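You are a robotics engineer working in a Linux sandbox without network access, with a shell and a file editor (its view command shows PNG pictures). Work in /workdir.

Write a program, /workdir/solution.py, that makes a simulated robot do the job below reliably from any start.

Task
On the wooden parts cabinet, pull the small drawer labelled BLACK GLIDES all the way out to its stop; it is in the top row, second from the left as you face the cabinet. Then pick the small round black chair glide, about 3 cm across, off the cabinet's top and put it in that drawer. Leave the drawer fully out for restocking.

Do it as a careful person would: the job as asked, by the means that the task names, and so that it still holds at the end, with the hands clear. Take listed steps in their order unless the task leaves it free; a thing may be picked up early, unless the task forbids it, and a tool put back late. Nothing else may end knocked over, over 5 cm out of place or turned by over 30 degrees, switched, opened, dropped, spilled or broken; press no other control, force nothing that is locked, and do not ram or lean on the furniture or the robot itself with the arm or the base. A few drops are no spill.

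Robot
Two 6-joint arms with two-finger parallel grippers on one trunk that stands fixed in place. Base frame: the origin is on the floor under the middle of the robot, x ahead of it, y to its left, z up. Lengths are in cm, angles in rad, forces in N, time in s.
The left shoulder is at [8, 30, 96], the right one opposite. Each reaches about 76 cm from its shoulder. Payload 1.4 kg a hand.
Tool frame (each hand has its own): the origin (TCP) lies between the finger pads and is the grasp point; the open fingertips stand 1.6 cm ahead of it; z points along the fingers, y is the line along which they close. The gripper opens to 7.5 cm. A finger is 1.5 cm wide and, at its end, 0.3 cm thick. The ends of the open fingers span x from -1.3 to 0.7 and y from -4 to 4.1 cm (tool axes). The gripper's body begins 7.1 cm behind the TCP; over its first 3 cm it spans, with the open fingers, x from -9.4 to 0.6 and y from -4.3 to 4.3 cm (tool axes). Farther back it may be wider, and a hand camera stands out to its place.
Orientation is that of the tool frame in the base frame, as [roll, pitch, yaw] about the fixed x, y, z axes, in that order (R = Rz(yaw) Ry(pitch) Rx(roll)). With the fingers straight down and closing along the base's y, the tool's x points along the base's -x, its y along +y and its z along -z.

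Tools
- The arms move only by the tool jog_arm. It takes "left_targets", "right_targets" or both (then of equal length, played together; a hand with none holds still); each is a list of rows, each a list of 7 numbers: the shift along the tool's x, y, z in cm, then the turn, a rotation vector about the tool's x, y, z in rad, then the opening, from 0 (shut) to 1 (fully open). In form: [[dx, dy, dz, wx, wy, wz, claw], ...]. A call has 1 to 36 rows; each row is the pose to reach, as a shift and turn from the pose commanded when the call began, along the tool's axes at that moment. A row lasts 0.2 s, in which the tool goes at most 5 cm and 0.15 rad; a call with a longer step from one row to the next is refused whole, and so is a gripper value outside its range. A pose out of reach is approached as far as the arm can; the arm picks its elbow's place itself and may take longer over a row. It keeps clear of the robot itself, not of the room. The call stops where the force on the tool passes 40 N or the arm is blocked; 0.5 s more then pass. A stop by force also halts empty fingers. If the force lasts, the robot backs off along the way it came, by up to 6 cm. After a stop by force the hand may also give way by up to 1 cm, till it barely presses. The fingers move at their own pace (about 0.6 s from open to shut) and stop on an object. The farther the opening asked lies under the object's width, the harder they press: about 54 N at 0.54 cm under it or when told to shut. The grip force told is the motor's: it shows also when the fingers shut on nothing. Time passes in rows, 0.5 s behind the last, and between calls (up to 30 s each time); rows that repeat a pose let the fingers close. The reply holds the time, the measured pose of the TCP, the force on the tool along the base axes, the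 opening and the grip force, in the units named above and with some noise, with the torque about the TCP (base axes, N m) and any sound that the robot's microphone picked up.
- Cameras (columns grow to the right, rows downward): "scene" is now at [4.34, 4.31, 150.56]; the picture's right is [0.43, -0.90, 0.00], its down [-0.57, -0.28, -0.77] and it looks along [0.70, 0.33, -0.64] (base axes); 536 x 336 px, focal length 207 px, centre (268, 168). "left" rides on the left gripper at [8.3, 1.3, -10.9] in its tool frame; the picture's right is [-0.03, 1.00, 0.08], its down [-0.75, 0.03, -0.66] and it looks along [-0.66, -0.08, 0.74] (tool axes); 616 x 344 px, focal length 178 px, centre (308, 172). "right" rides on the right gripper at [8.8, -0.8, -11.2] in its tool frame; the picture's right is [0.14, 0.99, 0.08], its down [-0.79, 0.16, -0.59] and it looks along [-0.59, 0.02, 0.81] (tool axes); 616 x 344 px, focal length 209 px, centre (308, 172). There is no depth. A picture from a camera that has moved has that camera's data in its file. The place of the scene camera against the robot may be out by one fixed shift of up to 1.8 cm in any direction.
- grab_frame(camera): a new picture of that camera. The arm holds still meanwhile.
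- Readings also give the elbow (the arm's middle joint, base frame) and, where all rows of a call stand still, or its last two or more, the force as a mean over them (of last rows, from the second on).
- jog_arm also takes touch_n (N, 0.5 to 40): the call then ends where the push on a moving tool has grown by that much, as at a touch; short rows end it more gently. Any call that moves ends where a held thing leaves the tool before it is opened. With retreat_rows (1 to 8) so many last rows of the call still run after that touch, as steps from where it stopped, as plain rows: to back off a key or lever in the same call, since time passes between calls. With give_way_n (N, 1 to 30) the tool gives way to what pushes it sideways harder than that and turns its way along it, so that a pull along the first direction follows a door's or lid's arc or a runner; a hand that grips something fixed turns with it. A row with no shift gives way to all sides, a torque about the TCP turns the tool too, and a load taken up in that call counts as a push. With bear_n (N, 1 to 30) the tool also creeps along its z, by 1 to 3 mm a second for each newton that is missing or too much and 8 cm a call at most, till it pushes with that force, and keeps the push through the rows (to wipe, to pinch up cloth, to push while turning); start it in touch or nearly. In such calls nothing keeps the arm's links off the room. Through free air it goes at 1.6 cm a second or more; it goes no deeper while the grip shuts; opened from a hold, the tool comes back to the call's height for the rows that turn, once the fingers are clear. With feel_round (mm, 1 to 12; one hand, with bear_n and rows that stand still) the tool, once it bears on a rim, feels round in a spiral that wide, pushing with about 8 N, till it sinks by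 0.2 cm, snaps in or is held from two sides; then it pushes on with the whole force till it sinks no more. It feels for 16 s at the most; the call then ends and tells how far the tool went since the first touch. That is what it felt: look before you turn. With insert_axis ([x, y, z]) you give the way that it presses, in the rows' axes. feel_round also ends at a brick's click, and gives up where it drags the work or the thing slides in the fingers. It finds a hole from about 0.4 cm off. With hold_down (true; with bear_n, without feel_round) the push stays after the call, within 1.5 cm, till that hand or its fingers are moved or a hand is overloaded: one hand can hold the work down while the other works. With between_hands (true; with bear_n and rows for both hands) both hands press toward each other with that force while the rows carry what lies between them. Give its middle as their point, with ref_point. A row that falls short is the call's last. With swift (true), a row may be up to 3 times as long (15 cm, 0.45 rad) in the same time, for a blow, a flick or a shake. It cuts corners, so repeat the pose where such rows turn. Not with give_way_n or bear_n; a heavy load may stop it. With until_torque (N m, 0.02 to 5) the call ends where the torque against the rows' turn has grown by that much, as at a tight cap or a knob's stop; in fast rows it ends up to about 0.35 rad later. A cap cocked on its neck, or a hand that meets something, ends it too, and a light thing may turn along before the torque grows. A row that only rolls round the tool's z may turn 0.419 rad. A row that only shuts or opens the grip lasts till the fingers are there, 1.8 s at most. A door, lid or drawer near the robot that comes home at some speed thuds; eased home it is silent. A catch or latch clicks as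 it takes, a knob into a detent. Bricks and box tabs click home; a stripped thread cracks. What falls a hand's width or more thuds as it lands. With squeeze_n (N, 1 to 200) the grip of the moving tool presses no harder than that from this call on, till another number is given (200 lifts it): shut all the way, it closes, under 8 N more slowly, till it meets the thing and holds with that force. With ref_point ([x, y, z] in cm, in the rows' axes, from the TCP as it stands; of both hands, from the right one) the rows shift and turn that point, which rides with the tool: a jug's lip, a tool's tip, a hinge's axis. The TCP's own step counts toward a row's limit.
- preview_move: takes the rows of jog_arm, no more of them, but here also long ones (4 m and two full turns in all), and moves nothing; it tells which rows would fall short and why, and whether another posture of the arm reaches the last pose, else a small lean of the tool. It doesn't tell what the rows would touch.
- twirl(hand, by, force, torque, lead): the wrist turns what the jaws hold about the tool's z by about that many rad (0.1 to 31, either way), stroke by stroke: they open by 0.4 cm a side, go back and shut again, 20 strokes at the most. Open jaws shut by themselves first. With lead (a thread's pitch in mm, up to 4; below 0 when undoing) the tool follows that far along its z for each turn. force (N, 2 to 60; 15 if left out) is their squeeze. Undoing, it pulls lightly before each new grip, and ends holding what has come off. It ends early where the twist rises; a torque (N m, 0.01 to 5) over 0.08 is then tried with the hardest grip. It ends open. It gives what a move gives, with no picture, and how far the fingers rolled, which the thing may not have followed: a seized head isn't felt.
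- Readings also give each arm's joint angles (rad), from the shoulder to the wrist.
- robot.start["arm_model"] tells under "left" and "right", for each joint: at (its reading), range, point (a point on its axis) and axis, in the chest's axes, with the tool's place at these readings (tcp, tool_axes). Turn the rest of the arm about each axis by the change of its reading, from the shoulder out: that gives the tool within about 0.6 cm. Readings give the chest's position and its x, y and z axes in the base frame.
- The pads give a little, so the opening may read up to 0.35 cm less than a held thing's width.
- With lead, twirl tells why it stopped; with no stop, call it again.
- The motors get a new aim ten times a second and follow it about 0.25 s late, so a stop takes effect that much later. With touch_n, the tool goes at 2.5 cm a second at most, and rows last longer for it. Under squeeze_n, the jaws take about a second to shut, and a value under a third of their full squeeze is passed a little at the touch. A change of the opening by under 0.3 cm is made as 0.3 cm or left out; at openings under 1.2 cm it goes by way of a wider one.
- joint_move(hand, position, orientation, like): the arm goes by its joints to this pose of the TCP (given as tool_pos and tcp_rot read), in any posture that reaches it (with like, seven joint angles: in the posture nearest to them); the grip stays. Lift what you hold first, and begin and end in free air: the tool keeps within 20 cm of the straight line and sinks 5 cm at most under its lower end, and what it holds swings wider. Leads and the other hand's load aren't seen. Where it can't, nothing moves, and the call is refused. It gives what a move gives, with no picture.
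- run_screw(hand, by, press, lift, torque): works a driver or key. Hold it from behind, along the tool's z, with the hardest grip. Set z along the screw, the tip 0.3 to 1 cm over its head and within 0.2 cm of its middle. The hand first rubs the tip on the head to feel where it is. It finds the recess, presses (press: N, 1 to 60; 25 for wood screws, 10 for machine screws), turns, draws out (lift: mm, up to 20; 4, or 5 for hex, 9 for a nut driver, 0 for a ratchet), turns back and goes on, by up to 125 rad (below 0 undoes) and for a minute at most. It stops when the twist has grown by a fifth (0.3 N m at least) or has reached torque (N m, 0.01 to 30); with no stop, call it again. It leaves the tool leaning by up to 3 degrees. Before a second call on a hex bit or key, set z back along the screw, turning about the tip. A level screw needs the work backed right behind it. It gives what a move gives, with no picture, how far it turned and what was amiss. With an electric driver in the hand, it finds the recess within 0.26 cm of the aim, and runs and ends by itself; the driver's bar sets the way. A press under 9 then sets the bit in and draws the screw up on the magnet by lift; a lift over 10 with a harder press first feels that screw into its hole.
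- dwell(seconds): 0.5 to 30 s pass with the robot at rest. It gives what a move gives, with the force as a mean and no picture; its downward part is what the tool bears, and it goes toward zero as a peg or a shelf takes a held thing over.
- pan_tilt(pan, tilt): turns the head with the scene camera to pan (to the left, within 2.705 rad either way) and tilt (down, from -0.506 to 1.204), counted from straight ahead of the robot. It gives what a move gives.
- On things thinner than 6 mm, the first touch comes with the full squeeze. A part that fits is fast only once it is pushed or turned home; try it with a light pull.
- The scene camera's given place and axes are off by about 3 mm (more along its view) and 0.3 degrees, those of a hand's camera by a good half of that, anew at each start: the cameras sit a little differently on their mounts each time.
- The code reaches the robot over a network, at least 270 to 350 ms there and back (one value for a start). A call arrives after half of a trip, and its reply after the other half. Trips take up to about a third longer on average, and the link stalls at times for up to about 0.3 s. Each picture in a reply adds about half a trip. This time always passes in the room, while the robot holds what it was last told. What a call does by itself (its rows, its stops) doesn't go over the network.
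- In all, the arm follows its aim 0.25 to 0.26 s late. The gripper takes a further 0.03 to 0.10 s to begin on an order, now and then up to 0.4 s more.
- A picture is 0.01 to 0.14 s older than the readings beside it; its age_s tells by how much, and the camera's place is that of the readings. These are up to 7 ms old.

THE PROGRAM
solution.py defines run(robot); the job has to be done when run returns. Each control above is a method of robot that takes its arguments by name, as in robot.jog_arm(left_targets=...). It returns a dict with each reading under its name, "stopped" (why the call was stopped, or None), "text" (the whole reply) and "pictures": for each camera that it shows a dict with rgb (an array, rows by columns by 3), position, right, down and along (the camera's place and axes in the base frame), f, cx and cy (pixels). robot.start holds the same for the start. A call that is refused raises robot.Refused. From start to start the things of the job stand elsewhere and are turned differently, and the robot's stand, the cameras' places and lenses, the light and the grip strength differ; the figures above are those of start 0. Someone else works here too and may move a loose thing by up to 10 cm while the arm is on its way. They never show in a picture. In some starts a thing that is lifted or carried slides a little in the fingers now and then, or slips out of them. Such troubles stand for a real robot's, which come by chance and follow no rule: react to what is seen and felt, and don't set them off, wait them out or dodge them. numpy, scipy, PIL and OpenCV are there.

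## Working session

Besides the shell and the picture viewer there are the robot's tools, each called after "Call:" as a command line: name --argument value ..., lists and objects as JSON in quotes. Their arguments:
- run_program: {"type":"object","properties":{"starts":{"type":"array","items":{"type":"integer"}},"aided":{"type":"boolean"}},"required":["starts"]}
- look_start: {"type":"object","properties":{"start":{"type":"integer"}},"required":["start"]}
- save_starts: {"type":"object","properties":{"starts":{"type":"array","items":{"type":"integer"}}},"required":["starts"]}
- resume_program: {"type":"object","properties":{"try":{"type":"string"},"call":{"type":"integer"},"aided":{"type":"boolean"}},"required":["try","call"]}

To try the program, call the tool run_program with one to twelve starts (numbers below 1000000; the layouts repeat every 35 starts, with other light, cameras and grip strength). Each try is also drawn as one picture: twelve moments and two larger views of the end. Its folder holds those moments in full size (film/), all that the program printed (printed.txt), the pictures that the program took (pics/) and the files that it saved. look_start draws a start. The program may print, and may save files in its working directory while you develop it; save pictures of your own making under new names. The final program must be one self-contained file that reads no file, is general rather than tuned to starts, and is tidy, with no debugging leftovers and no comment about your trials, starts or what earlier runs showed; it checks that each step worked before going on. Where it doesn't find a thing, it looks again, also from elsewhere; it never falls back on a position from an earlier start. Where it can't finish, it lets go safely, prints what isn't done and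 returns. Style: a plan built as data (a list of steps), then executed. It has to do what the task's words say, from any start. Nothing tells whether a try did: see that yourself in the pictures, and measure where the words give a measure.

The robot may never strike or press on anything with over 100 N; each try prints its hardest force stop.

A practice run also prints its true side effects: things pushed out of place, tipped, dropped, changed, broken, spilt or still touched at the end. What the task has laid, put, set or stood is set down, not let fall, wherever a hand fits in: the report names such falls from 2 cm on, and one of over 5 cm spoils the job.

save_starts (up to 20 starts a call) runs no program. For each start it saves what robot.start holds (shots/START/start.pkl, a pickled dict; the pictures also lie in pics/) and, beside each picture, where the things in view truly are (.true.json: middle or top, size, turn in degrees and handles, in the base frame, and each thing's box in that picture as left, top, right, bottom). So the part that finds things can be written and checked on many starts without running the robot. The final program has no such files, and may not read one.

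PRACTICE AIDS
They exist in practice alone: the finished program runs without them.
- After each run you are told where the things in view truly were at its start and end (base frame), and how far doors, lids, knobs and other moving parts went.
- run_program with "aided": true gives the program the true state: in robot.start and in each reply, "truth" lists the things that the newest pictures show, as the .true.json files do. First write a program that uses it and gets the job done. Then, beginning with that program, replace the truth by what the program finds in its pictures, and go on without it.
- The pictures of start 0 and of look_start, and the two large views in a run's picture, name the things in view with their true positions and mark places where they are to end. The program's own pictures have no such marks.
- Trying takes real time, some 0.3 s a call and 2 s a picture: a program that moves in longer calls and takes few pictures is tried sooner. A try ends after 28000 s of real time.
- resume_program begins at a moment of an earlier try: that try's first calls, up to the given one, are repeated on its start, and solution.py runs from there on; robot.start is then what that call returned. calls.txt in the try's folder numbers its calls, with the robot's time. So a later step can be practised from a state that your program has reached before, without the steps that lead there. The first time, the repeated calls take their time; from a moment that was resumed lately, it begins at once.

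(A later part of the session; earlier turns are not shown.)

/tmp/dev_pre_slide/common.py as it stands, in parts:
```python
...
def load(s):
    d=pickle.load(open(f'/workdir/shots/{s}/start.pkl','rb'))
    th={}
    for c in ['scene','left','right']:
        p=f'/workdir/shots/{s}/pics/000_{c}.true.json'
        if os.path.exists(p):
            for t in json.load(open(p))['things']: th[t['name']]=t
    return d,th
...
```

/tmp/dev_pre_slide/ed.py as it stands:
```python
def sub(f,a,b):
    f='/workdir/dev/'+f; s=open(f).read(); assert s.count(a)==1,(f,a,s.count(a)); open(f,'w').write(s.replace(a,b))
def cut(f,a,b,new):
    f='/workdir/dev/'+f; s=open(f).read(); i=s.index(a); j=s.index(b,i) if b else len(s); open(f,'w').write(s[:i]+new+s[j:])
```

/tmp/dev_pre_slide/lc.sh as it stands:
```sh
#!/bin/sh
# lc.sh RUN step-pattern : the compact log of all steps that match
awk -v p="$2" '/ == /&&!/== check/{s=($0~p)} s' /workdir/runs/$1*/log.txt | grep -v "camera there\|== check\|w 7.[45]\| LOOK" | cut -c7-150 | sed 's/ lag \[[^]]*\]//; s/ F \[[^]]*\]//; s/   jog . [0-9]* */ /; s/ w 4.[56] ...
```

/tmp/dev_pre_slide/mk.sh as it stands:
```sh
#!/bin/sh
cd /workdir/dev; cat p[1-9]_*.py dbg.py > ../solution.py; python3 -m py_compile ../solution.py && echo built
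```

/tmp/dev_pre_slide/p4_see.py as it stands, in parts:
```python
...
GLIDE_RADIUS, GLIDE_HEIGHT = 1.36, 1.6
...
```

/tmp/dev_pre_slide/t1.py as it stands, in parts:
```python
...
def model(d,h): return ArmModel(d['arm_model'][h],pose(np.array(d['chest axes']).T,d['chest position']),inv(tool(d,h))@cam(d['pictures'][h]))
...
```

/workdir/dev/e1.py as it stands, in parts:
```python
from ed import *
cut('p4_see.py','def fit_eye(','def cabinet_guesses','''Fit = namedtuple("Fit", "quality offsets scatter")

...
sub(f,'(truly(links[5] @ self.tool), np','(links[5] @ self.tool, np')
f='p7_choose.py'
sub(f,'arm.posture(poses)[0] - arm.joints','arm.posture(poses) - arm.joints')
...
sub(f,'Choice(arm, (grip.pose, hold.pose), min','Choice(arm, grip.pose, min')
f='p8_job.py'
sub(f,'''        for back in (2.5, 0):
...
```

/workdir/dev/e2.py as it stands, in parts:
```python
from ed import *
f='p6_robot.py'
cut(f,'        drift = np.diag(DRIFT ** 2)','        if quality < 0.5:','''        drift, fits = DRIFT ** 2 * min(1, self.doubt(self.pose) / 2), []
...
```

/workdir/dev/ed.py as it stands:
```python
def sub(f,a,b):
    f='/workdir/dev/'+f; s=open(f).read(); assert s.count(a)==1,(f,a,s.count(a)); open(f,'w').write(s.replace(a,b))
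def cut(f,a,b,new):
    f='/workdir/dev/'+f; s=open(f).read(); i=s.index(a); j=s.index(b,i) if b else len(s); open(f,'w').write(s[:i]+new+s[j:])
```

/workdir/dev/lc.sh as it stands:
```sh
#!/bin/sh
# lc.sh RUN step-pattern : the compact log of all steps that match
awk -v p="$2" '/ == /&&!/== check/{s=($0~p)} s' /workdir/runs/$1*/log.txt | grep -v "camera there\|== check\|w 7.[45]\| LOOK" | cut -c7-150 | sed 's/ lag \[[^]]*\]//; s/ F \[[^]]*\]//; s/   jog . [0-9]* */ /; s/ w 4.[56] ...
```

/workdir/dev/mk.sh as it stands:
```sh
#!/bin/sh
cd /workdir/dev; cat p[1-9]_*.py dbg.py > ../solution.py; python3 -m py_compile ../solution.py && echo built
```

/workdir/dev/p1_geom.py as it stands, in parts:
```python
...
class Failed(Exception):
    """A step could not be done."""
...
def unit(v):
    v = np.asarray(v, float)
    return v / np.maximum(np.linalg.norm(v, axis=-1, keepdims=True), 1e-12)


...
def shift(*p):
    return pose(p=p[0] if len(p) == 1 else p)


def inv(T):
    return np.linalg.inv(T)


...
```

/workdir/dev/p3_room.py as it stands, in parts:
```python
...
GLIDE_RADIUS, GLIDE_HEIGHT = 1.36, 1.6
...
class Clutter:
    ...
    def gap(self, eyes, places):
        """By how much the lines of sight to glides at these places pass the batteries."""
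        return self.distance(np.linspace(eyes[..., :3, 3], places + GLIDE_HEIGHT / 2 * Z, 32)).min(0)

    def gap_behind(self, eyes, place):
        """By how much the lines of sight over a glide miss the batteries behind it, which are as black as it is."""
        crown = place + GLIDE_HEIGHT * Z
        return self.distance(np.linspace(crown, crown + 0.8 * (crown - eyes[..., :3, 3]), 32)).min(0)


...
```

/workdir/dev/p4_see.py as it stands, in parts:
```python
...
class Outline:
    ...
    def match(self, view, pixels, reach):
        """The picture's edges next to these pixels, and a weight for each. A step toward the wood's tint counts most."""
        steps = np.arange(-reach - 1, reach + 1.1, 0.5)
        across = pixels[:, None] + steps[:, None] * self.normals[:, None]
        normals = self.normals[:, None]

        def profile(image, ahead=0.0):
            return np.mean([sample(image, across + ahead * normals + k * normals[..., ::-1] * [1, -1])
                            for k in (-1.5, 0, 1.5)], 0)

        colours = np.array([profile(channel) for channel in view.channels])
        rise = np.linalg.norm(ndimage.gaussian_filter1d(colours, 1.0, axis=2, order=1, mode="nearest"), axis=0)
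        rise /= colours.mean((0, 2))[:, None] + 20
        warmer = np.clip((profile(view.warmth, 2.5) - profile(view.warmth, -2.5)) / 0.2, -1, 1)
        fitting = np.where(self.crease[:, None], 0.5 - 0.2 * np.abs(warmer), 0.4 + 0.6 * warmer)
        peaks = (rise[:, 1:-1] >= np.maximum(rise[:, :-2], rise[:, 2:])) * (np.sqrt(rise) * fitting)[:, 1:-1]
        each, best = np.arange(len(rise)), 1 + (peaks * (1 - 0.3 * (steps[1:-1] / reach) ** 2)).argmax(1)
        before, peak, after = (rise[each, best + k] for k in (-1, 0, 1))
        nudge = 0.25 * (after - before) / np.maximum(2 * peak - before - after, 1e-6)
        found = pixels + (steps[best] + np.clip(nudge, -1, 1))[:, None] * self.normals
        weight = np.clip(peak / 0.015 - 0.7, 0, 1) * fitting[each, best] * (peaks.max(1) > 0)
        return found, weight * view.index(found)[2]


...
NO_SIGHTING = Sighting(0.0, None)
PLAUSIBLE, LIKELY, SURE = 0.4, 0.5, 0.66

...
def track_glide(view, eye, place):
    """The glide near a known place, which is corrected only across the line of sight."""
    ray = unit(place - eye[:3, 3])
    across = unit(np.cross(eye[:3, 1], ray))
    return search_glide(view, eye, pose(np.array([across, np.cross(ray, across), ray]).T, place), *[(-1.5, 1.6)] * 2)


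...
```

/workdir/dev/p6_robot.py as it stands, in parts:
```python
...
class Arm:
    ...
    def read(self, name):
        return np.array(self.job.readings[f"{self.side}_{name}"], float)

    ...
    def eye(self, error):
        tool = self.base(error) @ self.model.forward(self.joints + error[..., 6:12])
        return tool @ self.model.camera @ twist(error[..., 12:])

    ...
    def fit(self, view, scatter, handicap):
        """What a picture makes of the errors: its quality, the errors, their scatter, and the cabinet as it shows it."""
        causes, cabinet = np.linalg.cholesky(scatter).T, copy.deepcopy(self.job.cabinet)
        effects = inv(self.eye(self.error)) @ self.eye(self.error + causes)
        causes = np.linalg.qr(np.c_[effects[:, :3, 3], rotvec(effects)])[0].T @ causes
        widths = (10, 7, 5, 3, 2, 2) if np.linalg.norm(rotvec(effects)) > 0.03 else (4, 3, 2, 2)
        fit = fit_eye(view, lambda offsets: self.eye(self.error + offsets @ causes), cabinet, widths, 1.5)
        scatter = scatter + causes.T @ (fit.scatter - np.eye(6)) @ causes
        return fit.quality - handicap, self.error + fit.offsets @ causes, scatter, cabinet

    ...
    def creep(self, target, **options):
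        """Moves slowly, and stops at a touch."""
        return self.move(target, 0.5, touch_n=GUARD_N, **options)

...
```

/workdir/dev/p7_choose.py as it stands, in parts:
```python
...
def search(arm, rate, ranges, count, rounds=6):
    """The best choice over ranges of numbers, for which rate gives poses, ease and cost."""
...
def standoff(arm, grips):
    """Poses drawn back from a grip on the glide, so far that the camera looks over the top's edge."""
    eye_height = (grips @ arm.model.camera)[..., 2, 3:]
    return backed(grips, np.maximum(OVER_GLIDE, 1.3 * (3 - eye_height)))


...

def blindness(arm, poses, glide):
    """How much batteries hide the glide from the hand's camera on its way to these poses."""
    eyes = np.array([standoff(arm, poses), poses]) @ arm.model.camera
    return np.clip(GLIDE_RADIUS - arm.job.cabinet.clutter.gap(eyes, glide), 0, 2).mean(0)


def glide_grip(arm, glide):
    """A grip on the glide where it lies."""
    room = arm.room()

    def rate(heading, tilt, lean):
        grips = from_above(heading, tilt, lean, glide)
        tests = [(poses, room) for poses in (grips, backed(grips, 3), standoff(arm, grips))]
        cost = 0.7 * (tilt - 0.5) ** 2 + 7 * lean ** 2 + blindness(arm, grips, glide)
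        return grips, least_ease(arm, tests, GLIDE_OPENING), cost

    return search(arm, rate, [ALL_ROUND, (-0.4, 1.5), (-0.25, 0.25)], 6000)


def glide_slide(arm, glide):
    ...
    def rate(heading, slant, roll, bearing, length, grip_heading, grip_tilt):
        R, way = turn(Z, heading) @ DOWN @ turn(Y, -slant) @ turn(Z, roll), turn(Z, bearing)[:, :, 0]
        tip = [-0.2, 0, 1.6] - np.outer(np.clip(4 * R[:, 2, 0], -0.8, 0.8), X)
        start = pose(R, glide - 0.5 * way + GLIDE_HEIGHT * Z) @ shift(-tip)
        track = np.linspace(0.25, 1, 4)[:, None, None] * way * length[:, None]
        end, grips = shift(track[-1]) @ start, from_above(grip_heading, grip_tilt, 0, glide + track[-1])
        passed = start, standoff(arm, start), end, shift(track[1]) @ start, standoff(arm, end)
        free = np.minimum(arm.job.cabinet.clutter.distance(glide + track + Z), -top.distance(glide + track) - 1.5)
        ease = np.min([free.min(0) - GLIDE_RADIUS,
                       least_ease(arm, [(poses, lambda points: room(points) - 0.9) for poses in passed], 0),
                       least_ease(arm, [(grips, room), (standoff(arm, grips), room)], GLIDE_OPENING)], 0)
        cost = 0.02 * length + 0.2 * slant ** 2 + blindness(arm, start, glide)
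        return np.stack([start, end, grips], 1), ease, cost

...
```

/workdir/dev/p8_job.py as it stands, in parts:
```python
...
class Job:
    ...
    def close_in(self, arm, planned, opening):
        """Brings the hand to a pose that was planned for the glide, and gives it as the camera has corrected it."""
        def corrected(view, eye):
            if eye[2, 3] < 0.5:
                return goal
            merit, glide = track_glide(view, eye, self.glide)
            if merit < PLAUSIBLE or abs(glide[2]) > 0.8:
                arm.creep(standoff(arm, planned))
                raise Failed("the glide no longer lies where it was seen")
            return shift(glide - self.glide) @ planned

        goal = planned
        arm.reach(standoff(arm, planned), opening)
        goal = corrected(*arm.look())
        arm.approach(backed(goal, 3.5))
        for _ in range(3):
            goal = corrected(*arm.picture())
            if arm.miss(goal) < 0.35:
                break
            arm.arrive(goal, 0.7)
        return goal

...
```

```bash
cd /workdir/dev; python3 - <<'E'
from ed import *
cut('p8_job.py','        def corrected(view, eye):','        goal = planned\n','''        def corrected(view, eye):
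            if eye[2, 3] < 0.5:
                return goal
            merit, glide = track_glide(view, eye, self.glide)
            if merit > PLAUSIBLE and abs(glide[2]) < 0.8:
                return shift(glide - self.glide) @ planned
            if merit > FAINT and self.cabinet.clutter.gap_behind(eye, self.glide) < 0.5:
                return goal
            arm.creep(standoff(arm, planned))
            raise Failed("the glide no longer lies where it was seen")

''')
sub('p4_see.py','PLAUSIBLE, LIKELY, SURE = 0.4, 0.5, 0.66','FAINT, PLAUSIBLE, LIKELY, SURE = 0.15, 0.4, 0.5, 0.66')
cut('p7_choose.py','def blindness(','def glide_grip','''def blindness(arm, poses, glide):
    """How much batteries, before the glide or behind it, hide it from the hand's camera on its way to these poses."""
    eyes, clutter = np.array([standoff(arm, poses), poses]) @ arm.model.camera, arm.job.cabinet.clutter
    before, behind = GLIDE_RADIUS - clutter.gap(eyes, glide), 1 - clutter.gap_behind(eyes, glide)
    return (np.clip(before, 0, 2) + 0.12 * np.clip(behind, 0, 2)).mean(0)


''')
sub('p4_see.py','''"""The picture's edges next to these pixels, and a weight for each. A step toward the wood's tint counts most."""''','''"""The picture's edges next to these pixels, and their weights. A step toward the wood's tint counts most."""''')
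sub('p6_robot.py','''"""What a picture makes of the errors: its quality, the errors, their scatter, and the cabinet as it shows it."""''','''"""What a picture makes of the errors: its quality, the errors, their scatter, and the cabinet as shown."""''')
E
./mk.sh; awk 'length>120{print FILENAME": "FNR}' p[1-9]_*.py; grep -E "GLIDE|FAILED" ../runs/032_start1076/log.txt | head -12; ./lc.sh 032_start1065 "draw the glide" | cut -c1-3800
```

```text
built
  87.9 GLIDE 5 [-20.17,-1.12,0] 0.83
 105.5 GLIDE 6 [-19.85,-1.42,0] 0.5
 125.5 GLIDE 8 [-19.72,0,1.16] 0.27
 127.5 FAILED 0 the glide no longer lies where it was seen
 137.6 GLIDE 9 [-15.23,0.89,0] 0.73
 157.4 GLIDE 10 [-15.19,1.08,0] 0.82
 174.5 GLIDE 11 [-15.34,1.08,0.06] 0.87
 177.4 GLIDE 12 [-15.27,1.07,-0] 0.88
 182.8 GLIDE 13 [-15.22,1.1,0.37] 0.82
 234.9 GLIDE 16 [0.22,-5.94,-10.07] 0.85
 == draw the glide within reach slide_glide|CHOOSE d can get at the glide [('l',1.2,-0.13),('r',-2.15,-11.03)] -> l [[-12,16,3],[-18,16,3],[-18,16,1]]|[-25.7,-36.9,8.77] w 0.0 |[-13.72,12.96,8.9] w 0.0 |GLIDE 17 [-11.68,16.97,-0.07] 0.86|T [-12.76,14.01,6.64] w 0.0 |GLIDE 18 [-11.73,17.03,0.02] 0.85|T [-12.35,15.33,4.83] w 0.0 |[-12.07,16.28,4.25] w 0.0 |[-12.07,16.41,3.38] w 0.0 |[-12.13,16.07,3.28] w 0.0 |[-12.13,16.04,3.29] w 0.0 |[-12.12,15.96,4.12] w 0.0 |[-12.12,15.96,4.12] w 0.0 |[-12.12,16,4.12] w 0.0 |GLIDE 19 [-11.82,17.06,0.1] 0.73|[-12.17,16.02,3.96] w 0.0 |GLIDE 20 [-11.85,17.08,0.17] 0.71|[-12.27,16.22,3.72] w 0.0 |[-12.18,16.25,3.28] w 0.0 |[-12.16,16.84,3.02] w 0.0 |[-12.15,16.9,2.97] w 0.0 |[-12.12,17,2.84] w 0.0 |[-16.27,16.34,1.49] w 0.0 |T [-16.24,16.43,4.05] w 0.0 |T [-17.14,13.94,6.09] w 0.0 |[-12.31,-4.65,21.1] w 0.0 |GLIDE 21 [-12.78,17.84,0] 0.63|GLIDE 22 [-15.89,9.79,0] 0.49|GLIDE 23 [-10.86,27.27,0] 0.54|GLIDE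 24 [-24.97,-0.9,0] 0.55|GLIDE 25 [-24.61,20.08,0] 0.3|GLIDE 26 [24.99,7.69,0] 0.44|GLIDE 27 [-5.81,-3.66,-10.07] 0.24|GLIDE 28 None 0.0|GLIDE 29 [5.46,-5.5,-10.07] 0.25|FAILED 0 the glide is not to be seen
== draw the glide within reach slide_glide|CHOOSE d can get at the glide [('l',0.98,-0.48),('r',-2.15,-11.03)] -> l [[-13,17,2],[-18,11,2],[-18,12,2]]|[-21.95,5.91,10.51] w 0.0 |[-15.52,15.1,8.37] w 0.0 |GLIDE 42 [-12.02,16.94,0.21] 0.77|T [-14.49,15.26,5.46] w 0.0 |GLIDE 43 [-12.04,17.26,0.35] 0.73|T [-13.45,15.84,5.39] w 0.0 |[-12.54,16.53,4.38] w 0.0 |[-12.55,16.59,3.48] w 0.0 |[-12.57,16.6,3.47] w 0.0 |[-12.6,16.56,3.51] w 0.0 |[-12.6,16.46,3.48] w 0.0 |[-12.6,16.45,3.49] w 0.0 |[-12.65,16.46,3.51] w 0.0 |GLIDE 44 [-12.09,17.18,0.41] 0.51|[-12.66,16.37,3.57] w 0.0 |[-12.68,16.28,3.56] w 0.0 |[-12.65,16.26,4.23] w 0.0 |[-12.69,16.28,4.44] w 0.0 |[-12.71,16.42,4.84] w 0.0 |[-12.6,16.39,3.81] w 0.0 |GLIDE 45 [-12.05,17.47,0.58] 0.57|[-12.55,16.56,4.22] w 0.0 |[-12.69,16.79,4.36] w 0.0 |[-12.66,16.74,3.98] w 0.0 |[-12.75,17,3.54] w 0.0 |[-12.65,17.11,3.48] w 0.0 |[-12.63,17.23,3.43] w 0.0 |[-12.58,17.32,3.37] w 0.0 |[-18.02,11.48,0.65] w 0.0 |T [-17.85,11.4,1.34] w 0.0 |T [-20.59,9.85,3.21] w 0.0 |[-8.73,-4.86,18.06] w 0.0 |GLIDE 46 [-14,17.45,0] 0.73|GLIDE 47 [-16.28,9.97,0] 0.57|CHOOSE re no hand can grip it [('l',0.51,-1.75),('r',-2.15,-10.77)] -> l [-14.6,17.1,1.6] z[0.77,0.59,-0.26] y[-0.53,0.81,0.25]
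```

```bash
cd /workdir/runs; for d in 02[2-9]_* 03*; do n=$(grep -c "slide_glide" $d/log.txt 2>/dev/null); [ "$n" != "0" ] && [ -n "$n" ] && echo "$d slides $n :" $(grep FAILED $d/log.txt | cut -c17-60 | paste -sd'|'); done; cd ../dev; ./lc.sh 031_start1055 "draw the glide" | cut -c1-1500;  grep -A32 -m1 "slide_glide" ../runs/032_start1065/log.txt | cut -c7-140
```

```text
026_start15 slides 7 : the left hand was held up 0.9 cm from its ai|the glide no longer lies where it was seen|the glide no longer lies where it was seen|the glide no longer lies where it was seen|the glide no longer lies where it was seen|the glide no longer lies where it was seen
026_start50 slides 8 : the glide still lies where no hand can grip |the glide no longer lies where it was seen|the glide no longer lies where it was seen|the glide still lies where no hand can grip |the glide no longer lies where it was seen|the glide is not to be seen|the glide no longer lies where it was seen|the glide is not to be seen|the glide is not to be seen|no hand can get at the glide
026_start85 slides 9 : the glide still lies where no hand can grip |no hand can bring the glide to the drawer|the left hand was held up 0.9 cm from its ai|the glide still lies where no hand can grip |the left hand doesn't come to rest where it |the left hand was held up 1.0 cm from its ai|the left hand was held up 0.9 cm from its ai|the left hand doesn't come to rest where it |no hand can bring the glide to the drawer
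027_start120 slides 8 : no hand can bring the glide to the drawer|the left hand was held up 3.4 cm from its ai|the left hand was held up 1.2 cm from its ai|the left hand was held up 0.7 cm from its ai|the left hand was held up 1.0 cm from its ai|the left hand was held up 2.8 cm from its ai|the glide no longer lies where it was seen|the glide no longer lies where it was seen
027_start15 slides 1 : the battery's handle is not in the fingers
027_start50 slides 8 : no hand can bring the glide to the drawer|no hand can get at the glide|no hand can get at the glide|no hand can get at the glide|no hand can bring the glide to the drawer|no hand can get at the glide|no hand can get at the glide|no hand can bring the glide to the drawer|no hand can get at the glide|no hand can get at the glide| no hand can bring the glide to the drawer| no hand can get at the glide
027_start85 slides 1 : the battery's handle is not in the fingers|the battery's handle is not in the fingers
028_start120 slides 1 :
028_start15 slides 1 :
028_start155 slides 2 : the left hand was held up 1.6 cm from its ai
028_start50 slides 1 : the glide no longer lies where it was seen
028_start85 slides 2 : the left hand was held up 0.9 cm from its ai
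031_start1063 slides 2 : the glide no longer lies where it was seen|the glide still lies where no hand can grip
032_start1065 slides 2 : the glide is not to be seen|the glide is not to be seen

 == draw the glide within reach slide_glide
 CHOOSE d can get at the glide [('l',1.2,-0.13),('r',-2.15,-11.03)] -> l [[-12,16,3],[-18,16,3],[-18,16,1]]
   jog r 36  [32.97,-27.41,10.83] lag [-0.2,0.2,0.3] F [-3,1,2] w 7.5 
   jog r 5  [34.31,-31.74,7.92] lag [0.1,0.2,0.2] F [-2,1,2] w 7.5 
   jog l 3  [-25.7,-36.9,8.77] lag [0.1,0.2,0.1] F [-2,1,2] w 0.0 
   jog l 34  [-13.72,12.96,8.9] lag [-0.4,-0.2,0.2] F [-1,-3,-0] w 0.0 
 LOOK 17 l q 0.88 d [0.06,-0.03,-0.35] [-0.2,0,0.1] dq [-3.7,0.5,-0.3] out 16.4
 GLIDE 17 [-11.68,16.97,-0.07] 0.86
   jog l 5 T [-12.76,14.01,6.64] lag [-0.2,-0.4,0.2] F [-2,-8,-2] w 0.0 
 GLIDE 18 [-11.73,17.03,0.02] 0.85
   jog l 6 T [-12.35,15.33,4.83] lag [-0.1,-0.2,0.5] F [-1,-9,-2] w 0.0 
   jog l 3  [-12.07,16.28,4.25] lag [-0.1,-0,0.5] F [-2,-10,-2] w 0.0 
   jog l 1  [-12.07,16.41,3.38] lag [-0,0.3,-0] F [1,16,3] w 0.0 
   jog l 1  [-12.13,16.07,3.28] lag [-0,0.3,-0.3] F [1,7,1] w 0.0 
   jog l 1  [-12.13,16.04,3.29] lag [-0.1,0.3,-0.5] F [-0,-7,-4] w 0.0 
   jog l 1  [-12.12,15.96,4.12] lag [-0.1,0.1,0.1] F [-1,-6,-2] w 0.0 
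   jog l 1  [-12.12,15.96,4.12] lag [-0.1,0,0.3] F [-0,-3,-2] w 0.0 
   jog l 1  [-12.12,16,4.12] lag [-0.1,-0.1,0.6] F [-2,-11,-1] w 0.0 
 GLIDE 19 [-11.82,17.06,0.1] 0.73
   jog l 1  [-12.17,16.02,3.96] lag [-0,-0.2,0.6] F [-0,-4,1] w 0.0 
 GLIDE 20 [-11.85,17.08,0.17] 0.71
   jog l 2  [-12.27,16.22,3.72] lag [-0.1,0.1,0.8] F [1,9,2] w 0.0 
   jog l 2  [-12.18,16.25,3.28] lag [-0,0.1,0.9] F [-0,1,2] w 0.0 
   jog l 2  [-12.16,16.84,3.02] lag [-0,0.7,1.1] F [0,0,1] w 0.0 
   jog l 2  [-12.15,16.9,2.97] lag [0,0.8,1.6] F [1,7,2] w 0.0 
   jog l 2  [-12.12,17,2.84] lag [0,0.9,1.9] F [-0,8,3] w 0.0 
   jog l 21  [-16.27,16.34,1.49] lag [1.2,0.4,0.7] F [1,8,2] w 0.0 
   jog l 7 T [-16.24,16.43,4.05] lag [-0.1,0,0.8] F [1,-15,-3] w 0.0 
   jog l 10 T [-17.14,13.94,6.09] lag [0.1,0.3,-0.7] F [-0,14,3] w 0.0 
 == check glide_is_handy
 CHOOSE bring its camera there [('l',1,1.0),('r',1,0.73)] -> l [-12.4,-5,21.8] z[-0.08,0.68,-0.73] y[0.56,0.63,0.53]
   jog l 35  [-12.31,-4.65,21.1] lag [0.2,0.3,-0.6] F [3,6,4] w 0.0 
   jog l 3  [-12.32,-4.66,21.09] lag [0.2,0.3,-0.6] F [-0,1,-0] w 7.49 
```

```bash
cd /workdir/dev; cat > t58.py <<'E'
from lib import *
import re
np.set_printoptions(precision=2,suppress=True,linewidth=200)
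for d in sorted(glob.glob('/workdir/runs/02[6-9]_*')+glob.glob('/workdir/runs/03*')):
    try: T=open(d+'/log.txt').read().split('\n')
    except: continue
    if not any('slide_glide' in l for l in T): continue
    st,S,M=pickle.load(open(d+'/state.pkl','rb')); _,L=pickle.load(open(d+'/log.pkl','rb')); F=L[-1]['frame']
    k=-1; ins=False; g=None; prev=None
    for i,l in enumerate(T):
        if '== ' in l: ins='slide_glide' in l; sawT=False
        m=re.search(r'GLIDE \d+ (\[.*?\]) ([\d.]+)',l)
        if m and float(m[2])>.45: g=np.array(eval(m[1]))
        m=re.search(r'jog . (\d+) (T?) (\[.*?\]) lag (\[.*?\])',l)
        if m:
            k+=1; p=np.array(eval(m[3])); lag=np.array(eval(m[4]))
            if ins and sawT and not m[2] and int(m[1])>7 and plag[2]>.5 and prev[2]<4.5:
                R=(inv(F)@M[k-1][2])[:3,:3]
                after=[(float(x[2]),np.array(eval(x[1]))) for x in (re.search(r'GLIDE \d+ (\[.*?\]) ([\d.]+)',y) for y in T[i:i+25]) if x]
                a=max(after,key=lambda x:x[0]) if after else (0,g*np.nan)
                tip=prev+R@([-0.2,0,1.6]-np.clip(4*R[2,0],-.8,.8)*X); w=unit((p-prev)*[1,1,0])
                print(d[-13:],'up',R[2],'way',w@R,'tip',np.array([(tip-g)@w,(tip-g)@np.cross(Z,w),tip[2]]),'lag',plag[2],'hand %.1f dz %.1f glide %.1f'%(np.linalg.norm((p-prev)[:2]),(p-prev)[2],np.linalg.norm((a[1]-g)[:2])))
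            if m[2]: sawT=True
            prev,plag=p,lag
E
python3 t58.py
```

```text
s/026_start15 up [-0.35 -0.89 -0.3 ] way [-0.4   0.43 -0.81] tip [-0.84 -0.16  2.19] lag 1.5 hand 5.0 dz -0.1 glide 4.0
s/026_start50 up [-0.42 -0.85 -0.31] way [-0.35  0.47 -0.81] tip [-0.42 -0.27  2.51] lag 2.3 hand 5.4 dz -0.5 glide 0.3
s/026_start50 up [-0.55 -0.73 -0.4 ] way [-0.13  0.54 -0.83] tip [-0.73 -0.15  2.44] lag 1.5 hand 7.5 dz -0.7 glide 0.8
s/026_start50 up [-0.34 -0.89 -0.31] way [-0.2   0.39 -0.9 ] tip [-0.38 -0.72  2.  ] lag 1.1 hand 7.1 dz -1.2 glide 0.9
s/026_start85 up [-0.37 -0.89 -0.27] way [-0.45  0.43 -0.78] tip [-0.45 -0.16  2.74] lag 1.9 hand 5.7 dz -0.2 glide 0.5
s/026_start85 up [-0.38 -0.88 -0.28] way [-0.45  0.44 -0.77] tip [-0.59  0.08  2.75] lag 2.0 hand 5.5 dz -0.3 glide 0.3
s/026_start85 up [-0.05 -0.92 -0.4 ] way [-0.7   0.32 -0.64] tip [-0.6  -0.26  2.13] lag 1.2 hand 6.0 dz 0.0 glide 5.4
s/027_start15 up [-0.46  0.8  -0.39] way [-0.39 -0.57 -0.72] tip [-1.06 -0.04  1.61] lag 0.6 hand 8.3 dz -0.3 glide 6.9
s/027_start85 up [-0.47 -0.75 -0.47] way [ 0.05  0.51 -0.86] tip [-0.92 -0.11  1.98] lag 0.9 hand 3.6 dz -0.6 glide 3.8
/028_start120 up [-0.5  -0.71 -0.49] way [-0.44  0.7  -0.57] tip [-0.88 -0.49  1.79] lag 1.2 hand 6.3 dz -0.4 glide 5.9
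s/028_start15 up [-0.11 -0.86 -0.5 ] way [-0.48  0.49 -0.73] tip [-1.   -0.38  2.11] lag 1.7 hand 5.8 dz -0.5 glide 5.0
/028_start155 up [-0.37 -0.79 -0.49] way [ 0.24  0.43 -0.87] tip [-1.18 -0.11  1.97] lag 1.3 hand 5.5 dz -0.3 glide 4.5
s/028_start85 up [-0.5  -0.69 -0.53] way [-0.16  0.67 -0.73] tip [-1.03 -0.26  1.95] lag 1.0 hand 4.9 dz -0.5 glide 4.1
031_start1063 up [-0.78 -0.22 -0.59] way [ 0.6   0.05 -0.8 ] tip [-1.09  0.08  1.74] lag 0.9 hand 6.1 dz -1.4 glide 0.2
031_start1063 up [-0.44 -0.81 -0.39] way [-0.31  0.55 -0.78] tip [-0.82 -0.01  1.62] lag 1.4 hand 4.8 dz 0.0 glide 4.4
032_start1065 up [-0.41 -0.76 -0.51] way [-0.65  0.64 -0.42] tip [-0.78 -0.78  1.78] lag 1.9 hand 4.2 dz -1.3 glide 1.2
032_start1065 up [-0.53  0.79 -0.31] way [-0.07 -0.41 -0.91] tip [-1.03 -0.36  2.55] lag 1.9 hand 8.0 dz -2.7 glide 2.0
```

```bash
cd /workdir/dev; python3 - <<'E'
from ed import *
sub('p7_choose.py','glide - 0.5 * way + GLIDE_HEIGHT * Z','glide - 0.1 * way + GLIDE_HEIGHT * Z')
E
./mk.sh
```

```text
built
```

Call:
run_program --starts '[1072,1075,1065,1063,190,225]'

```text
start 1072: the program ran to its end; ended at 269 s after 97 calls; force stops 0; side effects: none; picture: runs/033_start1072/film.png
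truly, at the start (base frame, cm): black glides drawer middle [60.3, -2.8, 86.9], slid to 3.16 (shut 0.0, open 16.4); felt glide middle [59.2, 1.8, 95.9], turned 115.0 degrees; beige glides drawer middle [56.5, -44.7, 86.9], slid to 2.62 (shut 0.0, open 16.4); grey glides drawer middle [60.6, -31.0, 86.9], slid to 0.0 (shut 0.0, open 16.4); white glides drawer middle [64.9, 10.7, 86.9], slid to 0.0 (shut 0.0, open 16.4); beech plugs sixteen drawer middle [60.6, -31.0, 78.4], slid to 0.0 (shut 0.0, open 16.4); beech plugs ten drawer middle [64.9, 10.7, 78.4], slid to 0.0 (shut 0.0, open 16.4); beech keys forty drawer middle [59.1, -45.0, 78.4], slid to 0.0 (shut 0.0, open 16.4); brown glides drawer middle [62.0, -17.1, 86.9], slid to 0.0 (shut 0.0, open 16.4); battery charger middle [57.6, -50.5, 98.2], turned -96.0 degrees; beech knobs twenty-five drawer middle [60.6, -31.0, 69.9], slid to 0.0 (shut 0.0, open 16.4); beech plugs fourteen drawer middle [62.0, -17.1, 78.4], slid to 0.0 (shut 0.0, open 16.4); beech keys sixty drawer middle [64.9, 10.7, 69.9], slid to 0.0 (shut 0.0, open 16.4); size ten oak plug middle [54.2, -32.8, 60.3], turned -95.0 degrees; size ten oak plug middle [54.6, -28.0, 60.3], turned -95.0 degrees; beech knobs thirty drawer middle [59.1, -45.0, 69.9], slid to 0.0 (shut 0.0, open 16.4)
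truly, at the end (base frame, cm): black glides drawer middle [47.2, -1.5, 86.9], slid to 16.38 (shut 0.0, open 16.4); felt glide middle [43.4, -1.2, 85.8], turned 89.0 degrees; cab a top [48.2, -1.6, 84.9], turned -96.0 degrees; beige glides drawer middle [56.5, -44.7, 86.9], slid to 2.62 (shut 0.0, open 16.4); battery charger middle [57.6, -50.5, 98.2], turned -96.0 degrees
truly, parts that move: black glides drawer slides from 0 (shut) to 164 (open) mm: 31.6 at the start, 31.6 to 164 on the way, 163.8 at the end; beige glides drawer slides from 0 (shut) to 164 (open) mm: 26.2 at the start, 26.2 to 26.2 on the way, 26.2 at the end; grey glides drawer slides from 0 (shut) to 164 (open) mm: 0 at the start, 0 to 0 on the way, 0 at the end; white glides drawer slides from 0 (shut) to 164 (open) mm: 0 at the start, 0 to 0 on the way, 0 at the end; beech plugs sixteen drawer slides from 0 (shut) to 164 (open) mm: 0 at the start, 0 to 0 on the way, 0 at the end; beech plugs ten drawer slides from 0 (shut) to 164 (open) mm: 0 at the start, 0 to 0 on the way, 0 at the end; beech keys forty drawer slides from 0 (shut) to 164 (open) mm: 0 at the start, 0 to 0 on the way, 0 at the end; brown glides drawer slides from 0 (shut) to 164 (open) mm: 0 at the start, 0 to 0 on the way, 0 at the end
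Done: the glide lies in the drawer, and the drawer is fully out.

start 1075: the program ran to its end; ended at 279 s after 93 calls; force stops 0; side effects: none; picture: runs/033_start1075/film.png
truly, at the start (base frame, cm): black glides drawer middle [67.0, 14.6, 87.3], slid to 0.0 (shut 0.0, open 16.4); felt glide middle [58.8, 25.0, 96.2], turned 161.0 degrees; white glides drawer middle [57.8, 25.0, 87.3], slid to 0.0 (shut 0.0, open 16.4); beech plugs ten drawer middle [55.8, 23.3, 78.8], slid to 2.67 (shut 0.0, open 16.4); size ten beech plug middle [55.1, 19.4, 77.7], turned -54.0 degrees; beech keys sixty drawer middle [57.8, 25.0, 70.3], slid to 0.0 (shut 0.0, open 16.4); speaker battery middle [59.9, 13.7, 100.4], turned -47.0 degrees; beech shims six drawer middle [57.8, 25.0, 61.8], slid to 0.0 (shut 0.0, open 16.4); six millimetre beech shim middle [58.4, 25.7, 60.1], turned -52.0 degrees; beech plugs twelve drawer middle [67.0, 14.6, 78.8], slid to 0.0 (shut 0.0, open 16.4); beech keys seventy drawer middle [67.0, 14.6, 70.3], slid to 0.0 (shut 0.0, open 16.4)
truly, at the end (base frame, cm): black glides drawer middle [54.7, 3.7, 87.3], slid to 16.4 (shut 0.0, open 16.4); felt glide middle [52.6, 1.4, 86.1], turned 128.0 degrees; cab a top [55.5, 4.4, 85.3], turned -49.0 degrees; white glides drawer middle [57.8, 25.0, 87.3], slid to 0.0 (shut 0.0, open 16.4); size ten beech plug middle [51.9, 23.3, 77.7], turned -51.0 degrees
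truly, parts that move: black glides drawer slides from 0 (shut) to 164 (open) mm: 0 at the start, 0 to 164 on the way, 164 at the end; white glides drawer slides from 0 (shut) to 164 (open) mm: 0 at the start, 0 to 0 on the way, 0 at the end; beech plugs ten drawer slides from 0 (shut) to 164 (open) mm: 26.7 at the start, 26.7 to 26.7 on the way, 26.7 at the end; beech keys sixty drawer slides from 0 (shut) to 164 (open) mm: 0 at the start, 0 to 0 on the way, 0 at the end; beech shims six drawer slides from 0 (shut) to 164 (open) mm: 0 at the start, 0 to 0 on the way, 0 at the end; beech plugs twelve drawer slides from 0 (shut) to 164 (open) mm: 0 at the start, 0 to 0 on the way, 0 at the end; beech keys seventy drawer slides from 0 (shut) to 164 (open) mm: 0 at the start, 0 to 0 on the way, 0 at the end; brown glides drawer slides from 0 (shut) to 164 (open) mm: 26.2 at the start, 26.2 to 26.2 on the way, 26.2 at the end
pick the glide up: the glide no longer lies where it was seen
Done: the glide lies in the drawer, and the drawer is fully out.

start 1065: the program ran to its end; ended at 527 s after 143 calls; force stops 0; side effects: none; picture: runs/033_start1065/film.png
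truly, at the start (base frame, cm): black glides drawer middle [64.9, -0.1, 88.0], slid to 0.0 (shut 0.0, open 16.4); twenty-five millimetre beech knob middle [54.7, -27.3, 70.4], turned -98.0 degrees; speaker battery middle [60.9, 10.7, 101.2], turned -104.0 degrees; white glides drawer middle [66.1, 13.9, 88.0], slid to 0.0 (shut 0.0, open 16.4); grey glides drawer middle [62.5, -28.0, 88.0], slid to 0.0 (shut 0.0, open 16.4); beech plugs ten drawer middle [66.1, 13.9, 79.5], slid to 0.0 (shut 0.0, open 16.4); beige glides drawer middle [61.4, -41.9, 88.0], slid to 0.0 (shut 0.0, open 16.4); beech plugs sixteen drawer middle [62.5, -28.0, 79.5], slid to -0.0 (shut 0.0, open 16.4); sixty millimetre beech tenon key middle [59.5, 12.0, 69.5], turned -8.0 degrees; beech knobs twenty-five drawer middle [59.6, -27.7, 71.0], slid to 3.0 (shut 0.0, open 16.4); beech keys forty drawer middle [61.4, -41.9, 79.5], slid to 0.0 (shut 0.0, open 16.4); speaker battery middle [60.0, -17.2, 101.2], turned -95.0 degrees; beech keys sixty drawer middle [63.5, 14.1, 71.0], slid to 2.56 (shut 0.0, open 16.4); brown glides drawer middle [61.1, -13.8, 88.0], slid to 2.65 (shut 0.0, open 16.4); beech knobs thirty drawer middle [58.6, -41.7, 71.0], slid to 2.78 (shut 0.0, open 16.4); twenty-five millimetre beech knob middle [60.5, -27.8, 70.4], turned -100.0 degrees
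truly, at the end (base frame, cm): black glides drawer middle [48.6, 1.3, 88.0], slid to 16.4 (shut 0.0, open 16.4); felt glide middle [75.4, 9.3, 96.9], turned -172.0 degrees; cab a top [49.6, 1.2, 86.0], turned -95.0 degrees; speaker battery middle [60.0, -17.2, 101.2], turned -95.0 degrees
truly, parts that move: black glides drawer slides from 0 (shut) to 164 (open) mm: 0 at the start, 0 to 164 on the way, 164 at the end; white glides drawer slides from 0 (shut) to 164 (open) mm: 0 at the start, 0 to 0 on the way, 0 at the end; grey glides drawer slides from 0 (shut) to 164 (open) mm: 0 at the start, 0 to 0 on the way, 0 at the end; beech plugs ten drawer slides from 0 (shut) to 164 (open) mm: 0 at the start, 0 to 0 on the way, 0 at the end; beige glides drawer slides from 0 (shut) to 164 (open) mm: 0 at the start, 0 to 0 on the way, 0 at the end; beech plugs sixteen drawer slides from 0 (shut) to 164 (open) mm: -0 at the start, -0 to -0 on the way, -0 at the end; beech knobs twenty-five drawer slides from 0 (shut) to 164 (open) mm: 30 at the start, 30 to 30 on the way, 30 at the end; beech keys forty drawer slides from 0 (shut) to 164 (open) mm: 0 at the start, 0 to 0 on the way, 0 at the end
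draw the glide within reach: the glide no longer lies where it was seen
pick the glide up: no hand can bring the glide to the drawer
pick the glide up: no hand can bring the glide to the drawer
draw the glide within reach: no hand can get at the glide
pick the glide up: no hand can bring the glide to the drawer
pick the glide up: no hand can bring the glide to the drawer
pick the glide up: no hand can bring the glide to the drawer
draw the glide within reach: no hand can get at the glide
pick the glide up: no hand can bring the glide to the drawer
pick the glide up: no hand can bring the glide to the drawer
pick the glide up: no hand can bring the glide to the drawer
Not done: pick the glide up; carry the glide to the drawer; set the glide down in it; leave the drawer fully out.

start 1063: the program ran to its end; ended at 276 s after 87 calls; force stops 0; side effects: none; picture: runs/033_start1063/film.png
truly, at the start (base frame, cm): black glides drawer middle [63.9, 9.0, 86.4], slid to 0.0 (shut 0.0, open 16.4); felt glide middle [58.2, 25.7, 95.3], turned -12.0 degrees; white glides drawer middle [51.3, 15.5, 86.4], slid to 2.63 (shut 0.0, open 16.4); size ten beech plug middle [52.5, 21.1, 76.8], turned -33.0 degrees; beech plugs ten drawer middle [51.3, 15.6, 77.9], slid to 2.51 (shut 0.0, open 16.4); size ten beech plug middle [56.5, 18.0, 76.8], turned -33.0 degrees; beech keys sixty drawer middle [52.9, 17.6, 69.4], slid to 0.0 (shut 0.0, open 16.4); beech shims six drawer middle [52.9, 17.6, 60.9], slid to 0.0 (shut 0.0, open 16.4); six millimetre beech shim middle [53.4, 18.4, 59.2], turned -41.0 degrees; size twelve beech plug middle [63.3, 12.3, 76.8], turned -33.0 degrees; beech plugs twelve drawer middle [62.2, 6.8, 77.9], slid to 2.78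 (shut 0.0, open 16.4); speaker battery middle [65.6, 11.2, 99.6], turned 17.0 degrees; beech keys seventy drawer middle [63.9, 9.0, 69.4], slid to 0.0 (shut 0.0, open 16.4); size twelve beech plug middle [67.3, 9.2, 76.8], turned -33.0 degrees; oak plugs sixteen drawer middle [52.9, 17.6, 52.4], slid to 0.0 (shut 0.0, open 16.4)
truly, at the end (base frame, cm): black glides drawer middle [53.8, -3.9, 86.4], slid to 16.4 (shut 0.0, open 16.4); felt glide middle [51.9, -9.6, 85.2], turned -12.0 degrees; cab a top [54.4, -3.1, 84.4], turned -38.0 degrees; white glides drawer middle [51.3, 15.5, 86.4], slid to 2.63 (shut 0.0, open 16.4); beech plugs ten drawer middle [51.3, 15.6, 77.9], slid to 2.51 (shut 0.0, open 16.4)
truly, parts that move: black glides drawer slides from 0 (shut) to 164 (open) mm: 0 at the start, 0 to 164 on the way, 164 at the end; white glides drawer slides from 0 (shut) to 164 (open) mm: 26.3 at the start, 26.3 to 26.3 on the way, 26.3 at the end; beech plugs ten drawer slides from 0 (shut) to 164 (open) mm: 25.1 at the start, 25.1 to 25.1 on the way, 25.1 at the end; beech keys sixty drawer slides from 0 (shut) to 164 (open) mm: 0 at the start, 0 to 0 on the way, 0 at the end; beech shims six drawer slides from 0 (shut) to 164 (open) mm: 0 at the start, 0 to 0 on the way, 0 at the end; beech plugs twelve drawer slides from 0 (shut) to 164 (open) mm: 27.8 at the start, 27.8 to 27.8 on the way, 27.8 at the end; beech keys seventy drawer slides from 0 (shut) to 164 (open) mm: 0 at the start, 0 to 0 on the way, 0 at the end; oak plugs sixteen drawer slides from 0 (shut) to 164 (open) mm: 0 at the start, 0 to 0 on the way, 0 at the end
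pick the glide up: the glide no longer lies where it was seen
Done: the glide lies in the drawer, and the drawer is fully out.

start 190: the program ran to its end; ended at 457 s after 156 calls; force stops 0; side effects: none; picture: runs/033_start190/film.png
truly, at the start (base frame, cm): black glides drawer middle [64.9, -0.1, 88.0], slid to 0.0 (shut 0.0, open 16.4); felt glide middle [70.6, 11.5, 96.9], turned -171.0 degrees; twenty-five millimetre beech knob middle [54.7, -27.3, 70.4], turned -98.0 degrees; speaker battery middle [60.9, 10.7, 101.2], turned -104.0 degrees; white glides drawer middle [66.1, 13.9, 88.0], slid to 0.0 (shut 0.0, open 16.4); grey glides drawer middle [62.5, -28.0, 88.0], slid to 0.0 (shut 0.0, open 16.4); beech plugs ten drawer middle [66.1, 13.9, 79.5], slid to 0.0 (shut 0.0, open 16.4); beige glides drawer middle [61.4, -41.9, 88.0], slid to 0.0 (shut 0.0, open 16.4); sixty millimetre beech tenon key middle [59.5, 12.0, 69.5], turned -8.0 degrees; beech plugs sixteen drawer middle [62.5, -28.0, 79.5], slid to 0.0 (shut 0.0, open 16.4); beech knobs twenty-five drawer middle [59.6, -27.7, 71.0], slid to 3.0 (shut 0.0, open 16.4); beech keys sixty drawer middle [63.5, 14.1, 71.0], slid to 2.56 (shut 0.0, open 16.4); beech keys forty drawer middle [61.4, -41.9, 79.5], slid to 0.0 (shut 0.0, open 16.4); speaker battery middle [60.0, -17.2, 101.2], turned -95.0 degrees; brown glides drawer middle [61.1, -13.8, 88.0], slid to 2.65 (shut 0.0, open 16.4); beech knobs thirty drawer middle [58.6, -41.7, 71.0], slid to 2.78 (shut 0.0, open 16.4)
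truly, at the end (base frame, cm): black glides drawer middle [48.6, 1.3, 88.0], slid to 16.4 (shut 0.0, open 16.4); felt glide middle [45.5, 2.1, 86.8], turned 114.0 degrees; cab a top [49.6, 1.2, 86.0], turned -95.0 degrees; speaker battery middle [60.0, -17.2, 101.2], turned -95.0 degrees
truly, parts that move: black glides drawer slides from 0 (shut) to 164 (open) mm: 0 at the start, 0 to 164 on the way, 164 at the end; white glides drawer slides from 0 (shut) to 164 (open) mm: 0 at the start, 0 to 0 on the way, 0 at the end; grey glides drawer slides from 0 (shut) to 164 (open) mm: 0 at the start, 0 to 0 on the way, 0 at the end; beech plugs ten drawer slides from 0 (shut) to 164 (open) mm: 0 at the start, 0 to 0 on the way, 0 at the end; beige glides drawer slides from 0 (shut) to 164 (open) mm: 0 at the start, 0 to 0 on the way, 0 at the end; beech plugs sixteen drawer slides from 0 (shut) to 164 (open) mm: 0 at the start, 0 to 0 on the way, 0 at the end; beech knobs twenty-five drawer slides from 0 (shut) to 164 (open) mm: 30 at the start, 30 to 30 on the way, 30 at the end; beech keys sixty drawer slides from 0 (shut) to 164 (open) mm: 25.6 at the start, 25.6 to 25.6 on the way, 25.6 at the end
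Done: the glide lies in the drawer, and the drawer is fully out.

start 225: the program ran to its end; ended at 442 s after 153 calls; force stops 0; side effects: none; picture: runs/033_start225/film.png
truly, at the start (base frame, cm): black glides drawer middle [64.9, -0.1, 88.0], slid to 0.0 (shut 0.0, open 16.4); twenty-five millimetre beech knob middle [54.7, -27.3, 70.4], turned -98.0 degrees; speaker battery middle [60.9, 10.7, 101.2], turned -104.0 degrees; white glides drawer middle [66.1, 13.9, 88.0], slid to 0.0 (shut 0.0, open 16.4); grey glides drawer middle [62.5, -28.0, 88.0], slid to 0.0 (shut 0.0, open 16.4); beech plugs ten drawer middle [66.1, 13.9, 79.5], slid to 0.0 (shut 0.0, open 16.4); beige glides drawer middle [61.4, -41.9, 88.0], slid to 0.0 (shut 0.0, open 16.4); sixty millimetre beech tenon key middle [59.5, 12.0, 69.5], turned -8.0 degrees; beech plugs sixteen drawer middle [62.5, -28.0, 79.5], slid to -0.0 (shut 0.0, open 16.4); beech knobs twenty-five drawer middle [59.6, -27.7, 71.0], slid to 3.0 (shut 0.0, open 16.4); beech keys forty drawer middle [61.4, -41.9, 79.5], slid to 0.0 (shut 0.0, open 16.4); beech keys sixty drawer middle [63.5, 14.1, 71.0], slid to 2.56 (shut 0.0, open 16.4); speaker battery middle [60.0, -17.2, 101.2], turned -95.0 degrees; brown glides drawer middle [61.1, -13.8, 88.0], slid to 2.65 (shut 0.0, open 16.4); beech knobs thirty drawer middle [58.6, -41.7, 71.0], slid to 2.78 (shut 0.0, open 16.4); twenty-five millimetre beech knob middle [60.5, -27.8, 70.4], turned -100.0 degrees
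truly, at the end (base frame, cm): black glides drawer middle [48.6, 1.3, 88.0], slid to 16.4 (shut 0.0, open 16.4); felt glide middle [45.3, 1.8, 86.8], turned 119.0 degrees; cab a top [49.6, 1.2, 86.0], turned -95.0 degrees; speaker battery middle [60.0, -17.2, 101.2], turned -95.0 degrees
truly, parts that move: black glides drawer slides from 0 (shut) to 164 (open) mm: 0 at the start, 0 to 164 on the way, 164 at the end; white glides drawer slides from 0 (shut) to 164 (open) mm: 0 at the start, 0 to 0 on the way, 0 at the end; grey glides drawer slides from 0 (shut) to 164 (open) mm: 0 at the start, 0 to 0 on the way, 0 at the end; beech plugs ten drawer slides from 0 (shut) to 164 (open) mm: 0 at the start, 0 to 0 on the way, 0 at the end; beige glides drawer slides from 0 (shut) to 164 (open) mm: 0 at the start, 0 to 0 on the way, 0 at the end; beech plugs sixteen drawer slides from 0 (shut) to 164 (open) mm: -0 at the start, -0 to -0 on the way, -0 at the end; beech knobs twenty-five drawer slides from 0 (shut) to 164 (open) mm: 30 at the start, 30 to 30 on the way, 30 at the end; beech keys forty drawer slides from 0 (shut) to 164 (open) mm: 0 at the start, 0 to 0 on the way, 0 at the end
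Done: the glide lies in the drawer, and the drawer is fully out.
```

```bash
cd /workdir/dev; grep -E "GLIDE|FAILED|== |CHOOSE" ../runs/033_start1065/log.txt | grep -v "camera there" | sed -n '8,64p' | cut -c1-150
```

```text
  79.0 == find the glide find_glide
  86.5 GLIDE 5 [-12.43,17.19,0] 0.58
  92.1 GLIDE 6 [-19.1,13.87,0] 0.35
 113.2 GLIDE 7 [-12.1,17.14,0] 0.84
 113.2 == make room for the hand make_room
 120.6 GLIDE 8 [-19.73,13.63,0] 0.31
 140.9 GLIDE 9 [-12.53,17.18,0] 0.5
 146.3 GLIDE 10 [-17.2,24.26,0] 0.45
 152.7 GLIDE 11 [-11.95,17.03,0] 0.84
 206.1 GLIDE 13 [-12.1,17.01,0] 0.84
 224.8 GLIDE 14 [-15.82,11.21,0] 0.55
 229.3 GLIDE 15 [-11.68,16.84,0] 0.47
 234.6 GLIDE 16 [-18.03,20.53,0] 0.52
 234.6 == draw the glide within reach slide_glide
 234.6 CHOOSE d can get at the glide [('l',1.2,-0.11),('r',-2.15,-11.03)] -> l [[-13,16,3],[-17,14,3],[-17,15,1]]
 261.6 GLIDE 17 None 0.0
 263.6 FAILED 0 the glide no longer lies where it was seen
 263.6 == find the glide find_glide
 271.8 GLIDE 18 [-10.09,22.22,0] 0.83
 291.3 GLIDE 19 [-24.63,4.98,0] 0.23
 291.3 == pick the glide up pick_glide
 291.3 CHOOSE he glide to the drawer [('l',-1.37,-8.81),('r',-2.15,-10.77)]
 291.3 FAILED 1 no hand can bring the glide to the drawer
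 291.3 == find the glide find_glide
 302.3 GLIDE 20 [-11.54,20.96,0] 0.24
 321.4 GLIDE 21 [-10.22,22.02,0] 0.85
 321.4 == pick the glide up pick_glide
 321.4 CHOOSE he glide to the drawer [('l',-1.26,-8.47),('r',-2.15,-10.78)]
 321.4 FAILED 2 no hand can bring the glide to the drawer
 321.4 == find the glide find_glide
 331.8 GLIDE 22 [-10.29,22.03,0] 0.85
 337.1 GLIDE 23 [-10.15,22.12,0] 0.83
 337.1 == draw the glide within reach slide_glide
 337.1 CHOOSE d can get at the glide [('l',-0.07,-3.13),('r',-2.15,-11.03)]
 337.1 FAILED 3 no hand can get at the glide
 337.1 == find the glide find_glide
 348.3 GLIDE 24 [-10.24,22.04,0] 0.85
 353.7 GLIDE 25 [-10.09,22.19,0] 0.83
 353.7 == pick the glide up pick_glide
 353.7 CHOOSE he glide to the drawer [('l',-1.28,-8.47),('r',-2.15,-10.78)]
 353.7 FAILED 4 no hand can bring the glide to the drawer
 353.7 == find the glide find_glide
 365.6 GLIDE 26 [-10.27,22.08,0] 0.85
 371.8 GLIDE 27 [-10.11,22.19,0] 0.82
 371.8 == pick the glide up pick_glide
 371.8 CHOOSE he glide to the drawer [('l',-1.31,-8.56),('r',-2.15,-10.81)]
 371.8 FAILED 5 no hand can bring the glide to the drawer
 371.8 == find the glide find_glide
 383.6 GLIDE 28 [-10.25,22.05,0] 0.85
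 390.2 GLIDE 29 [-10.16,22.1,0] 0.83
 390.2 == pick the glide up pick_glide
 390.2 CHOOSE he glide to the drawer [('l',-1.33,-8.64),('r',-2.15,-10.79)]
 390.2 FAILED 6 no hand can bring the glide to the drawer
 390.2 == find the glide find_glide
 401.6 GLIDE 30 [-10.21,22.04,0] 0.85
 407.3 GLIDE 31 [-10.14,22.14,0] 0.82
 407.3 == draw the glide within reach slide_glide
```

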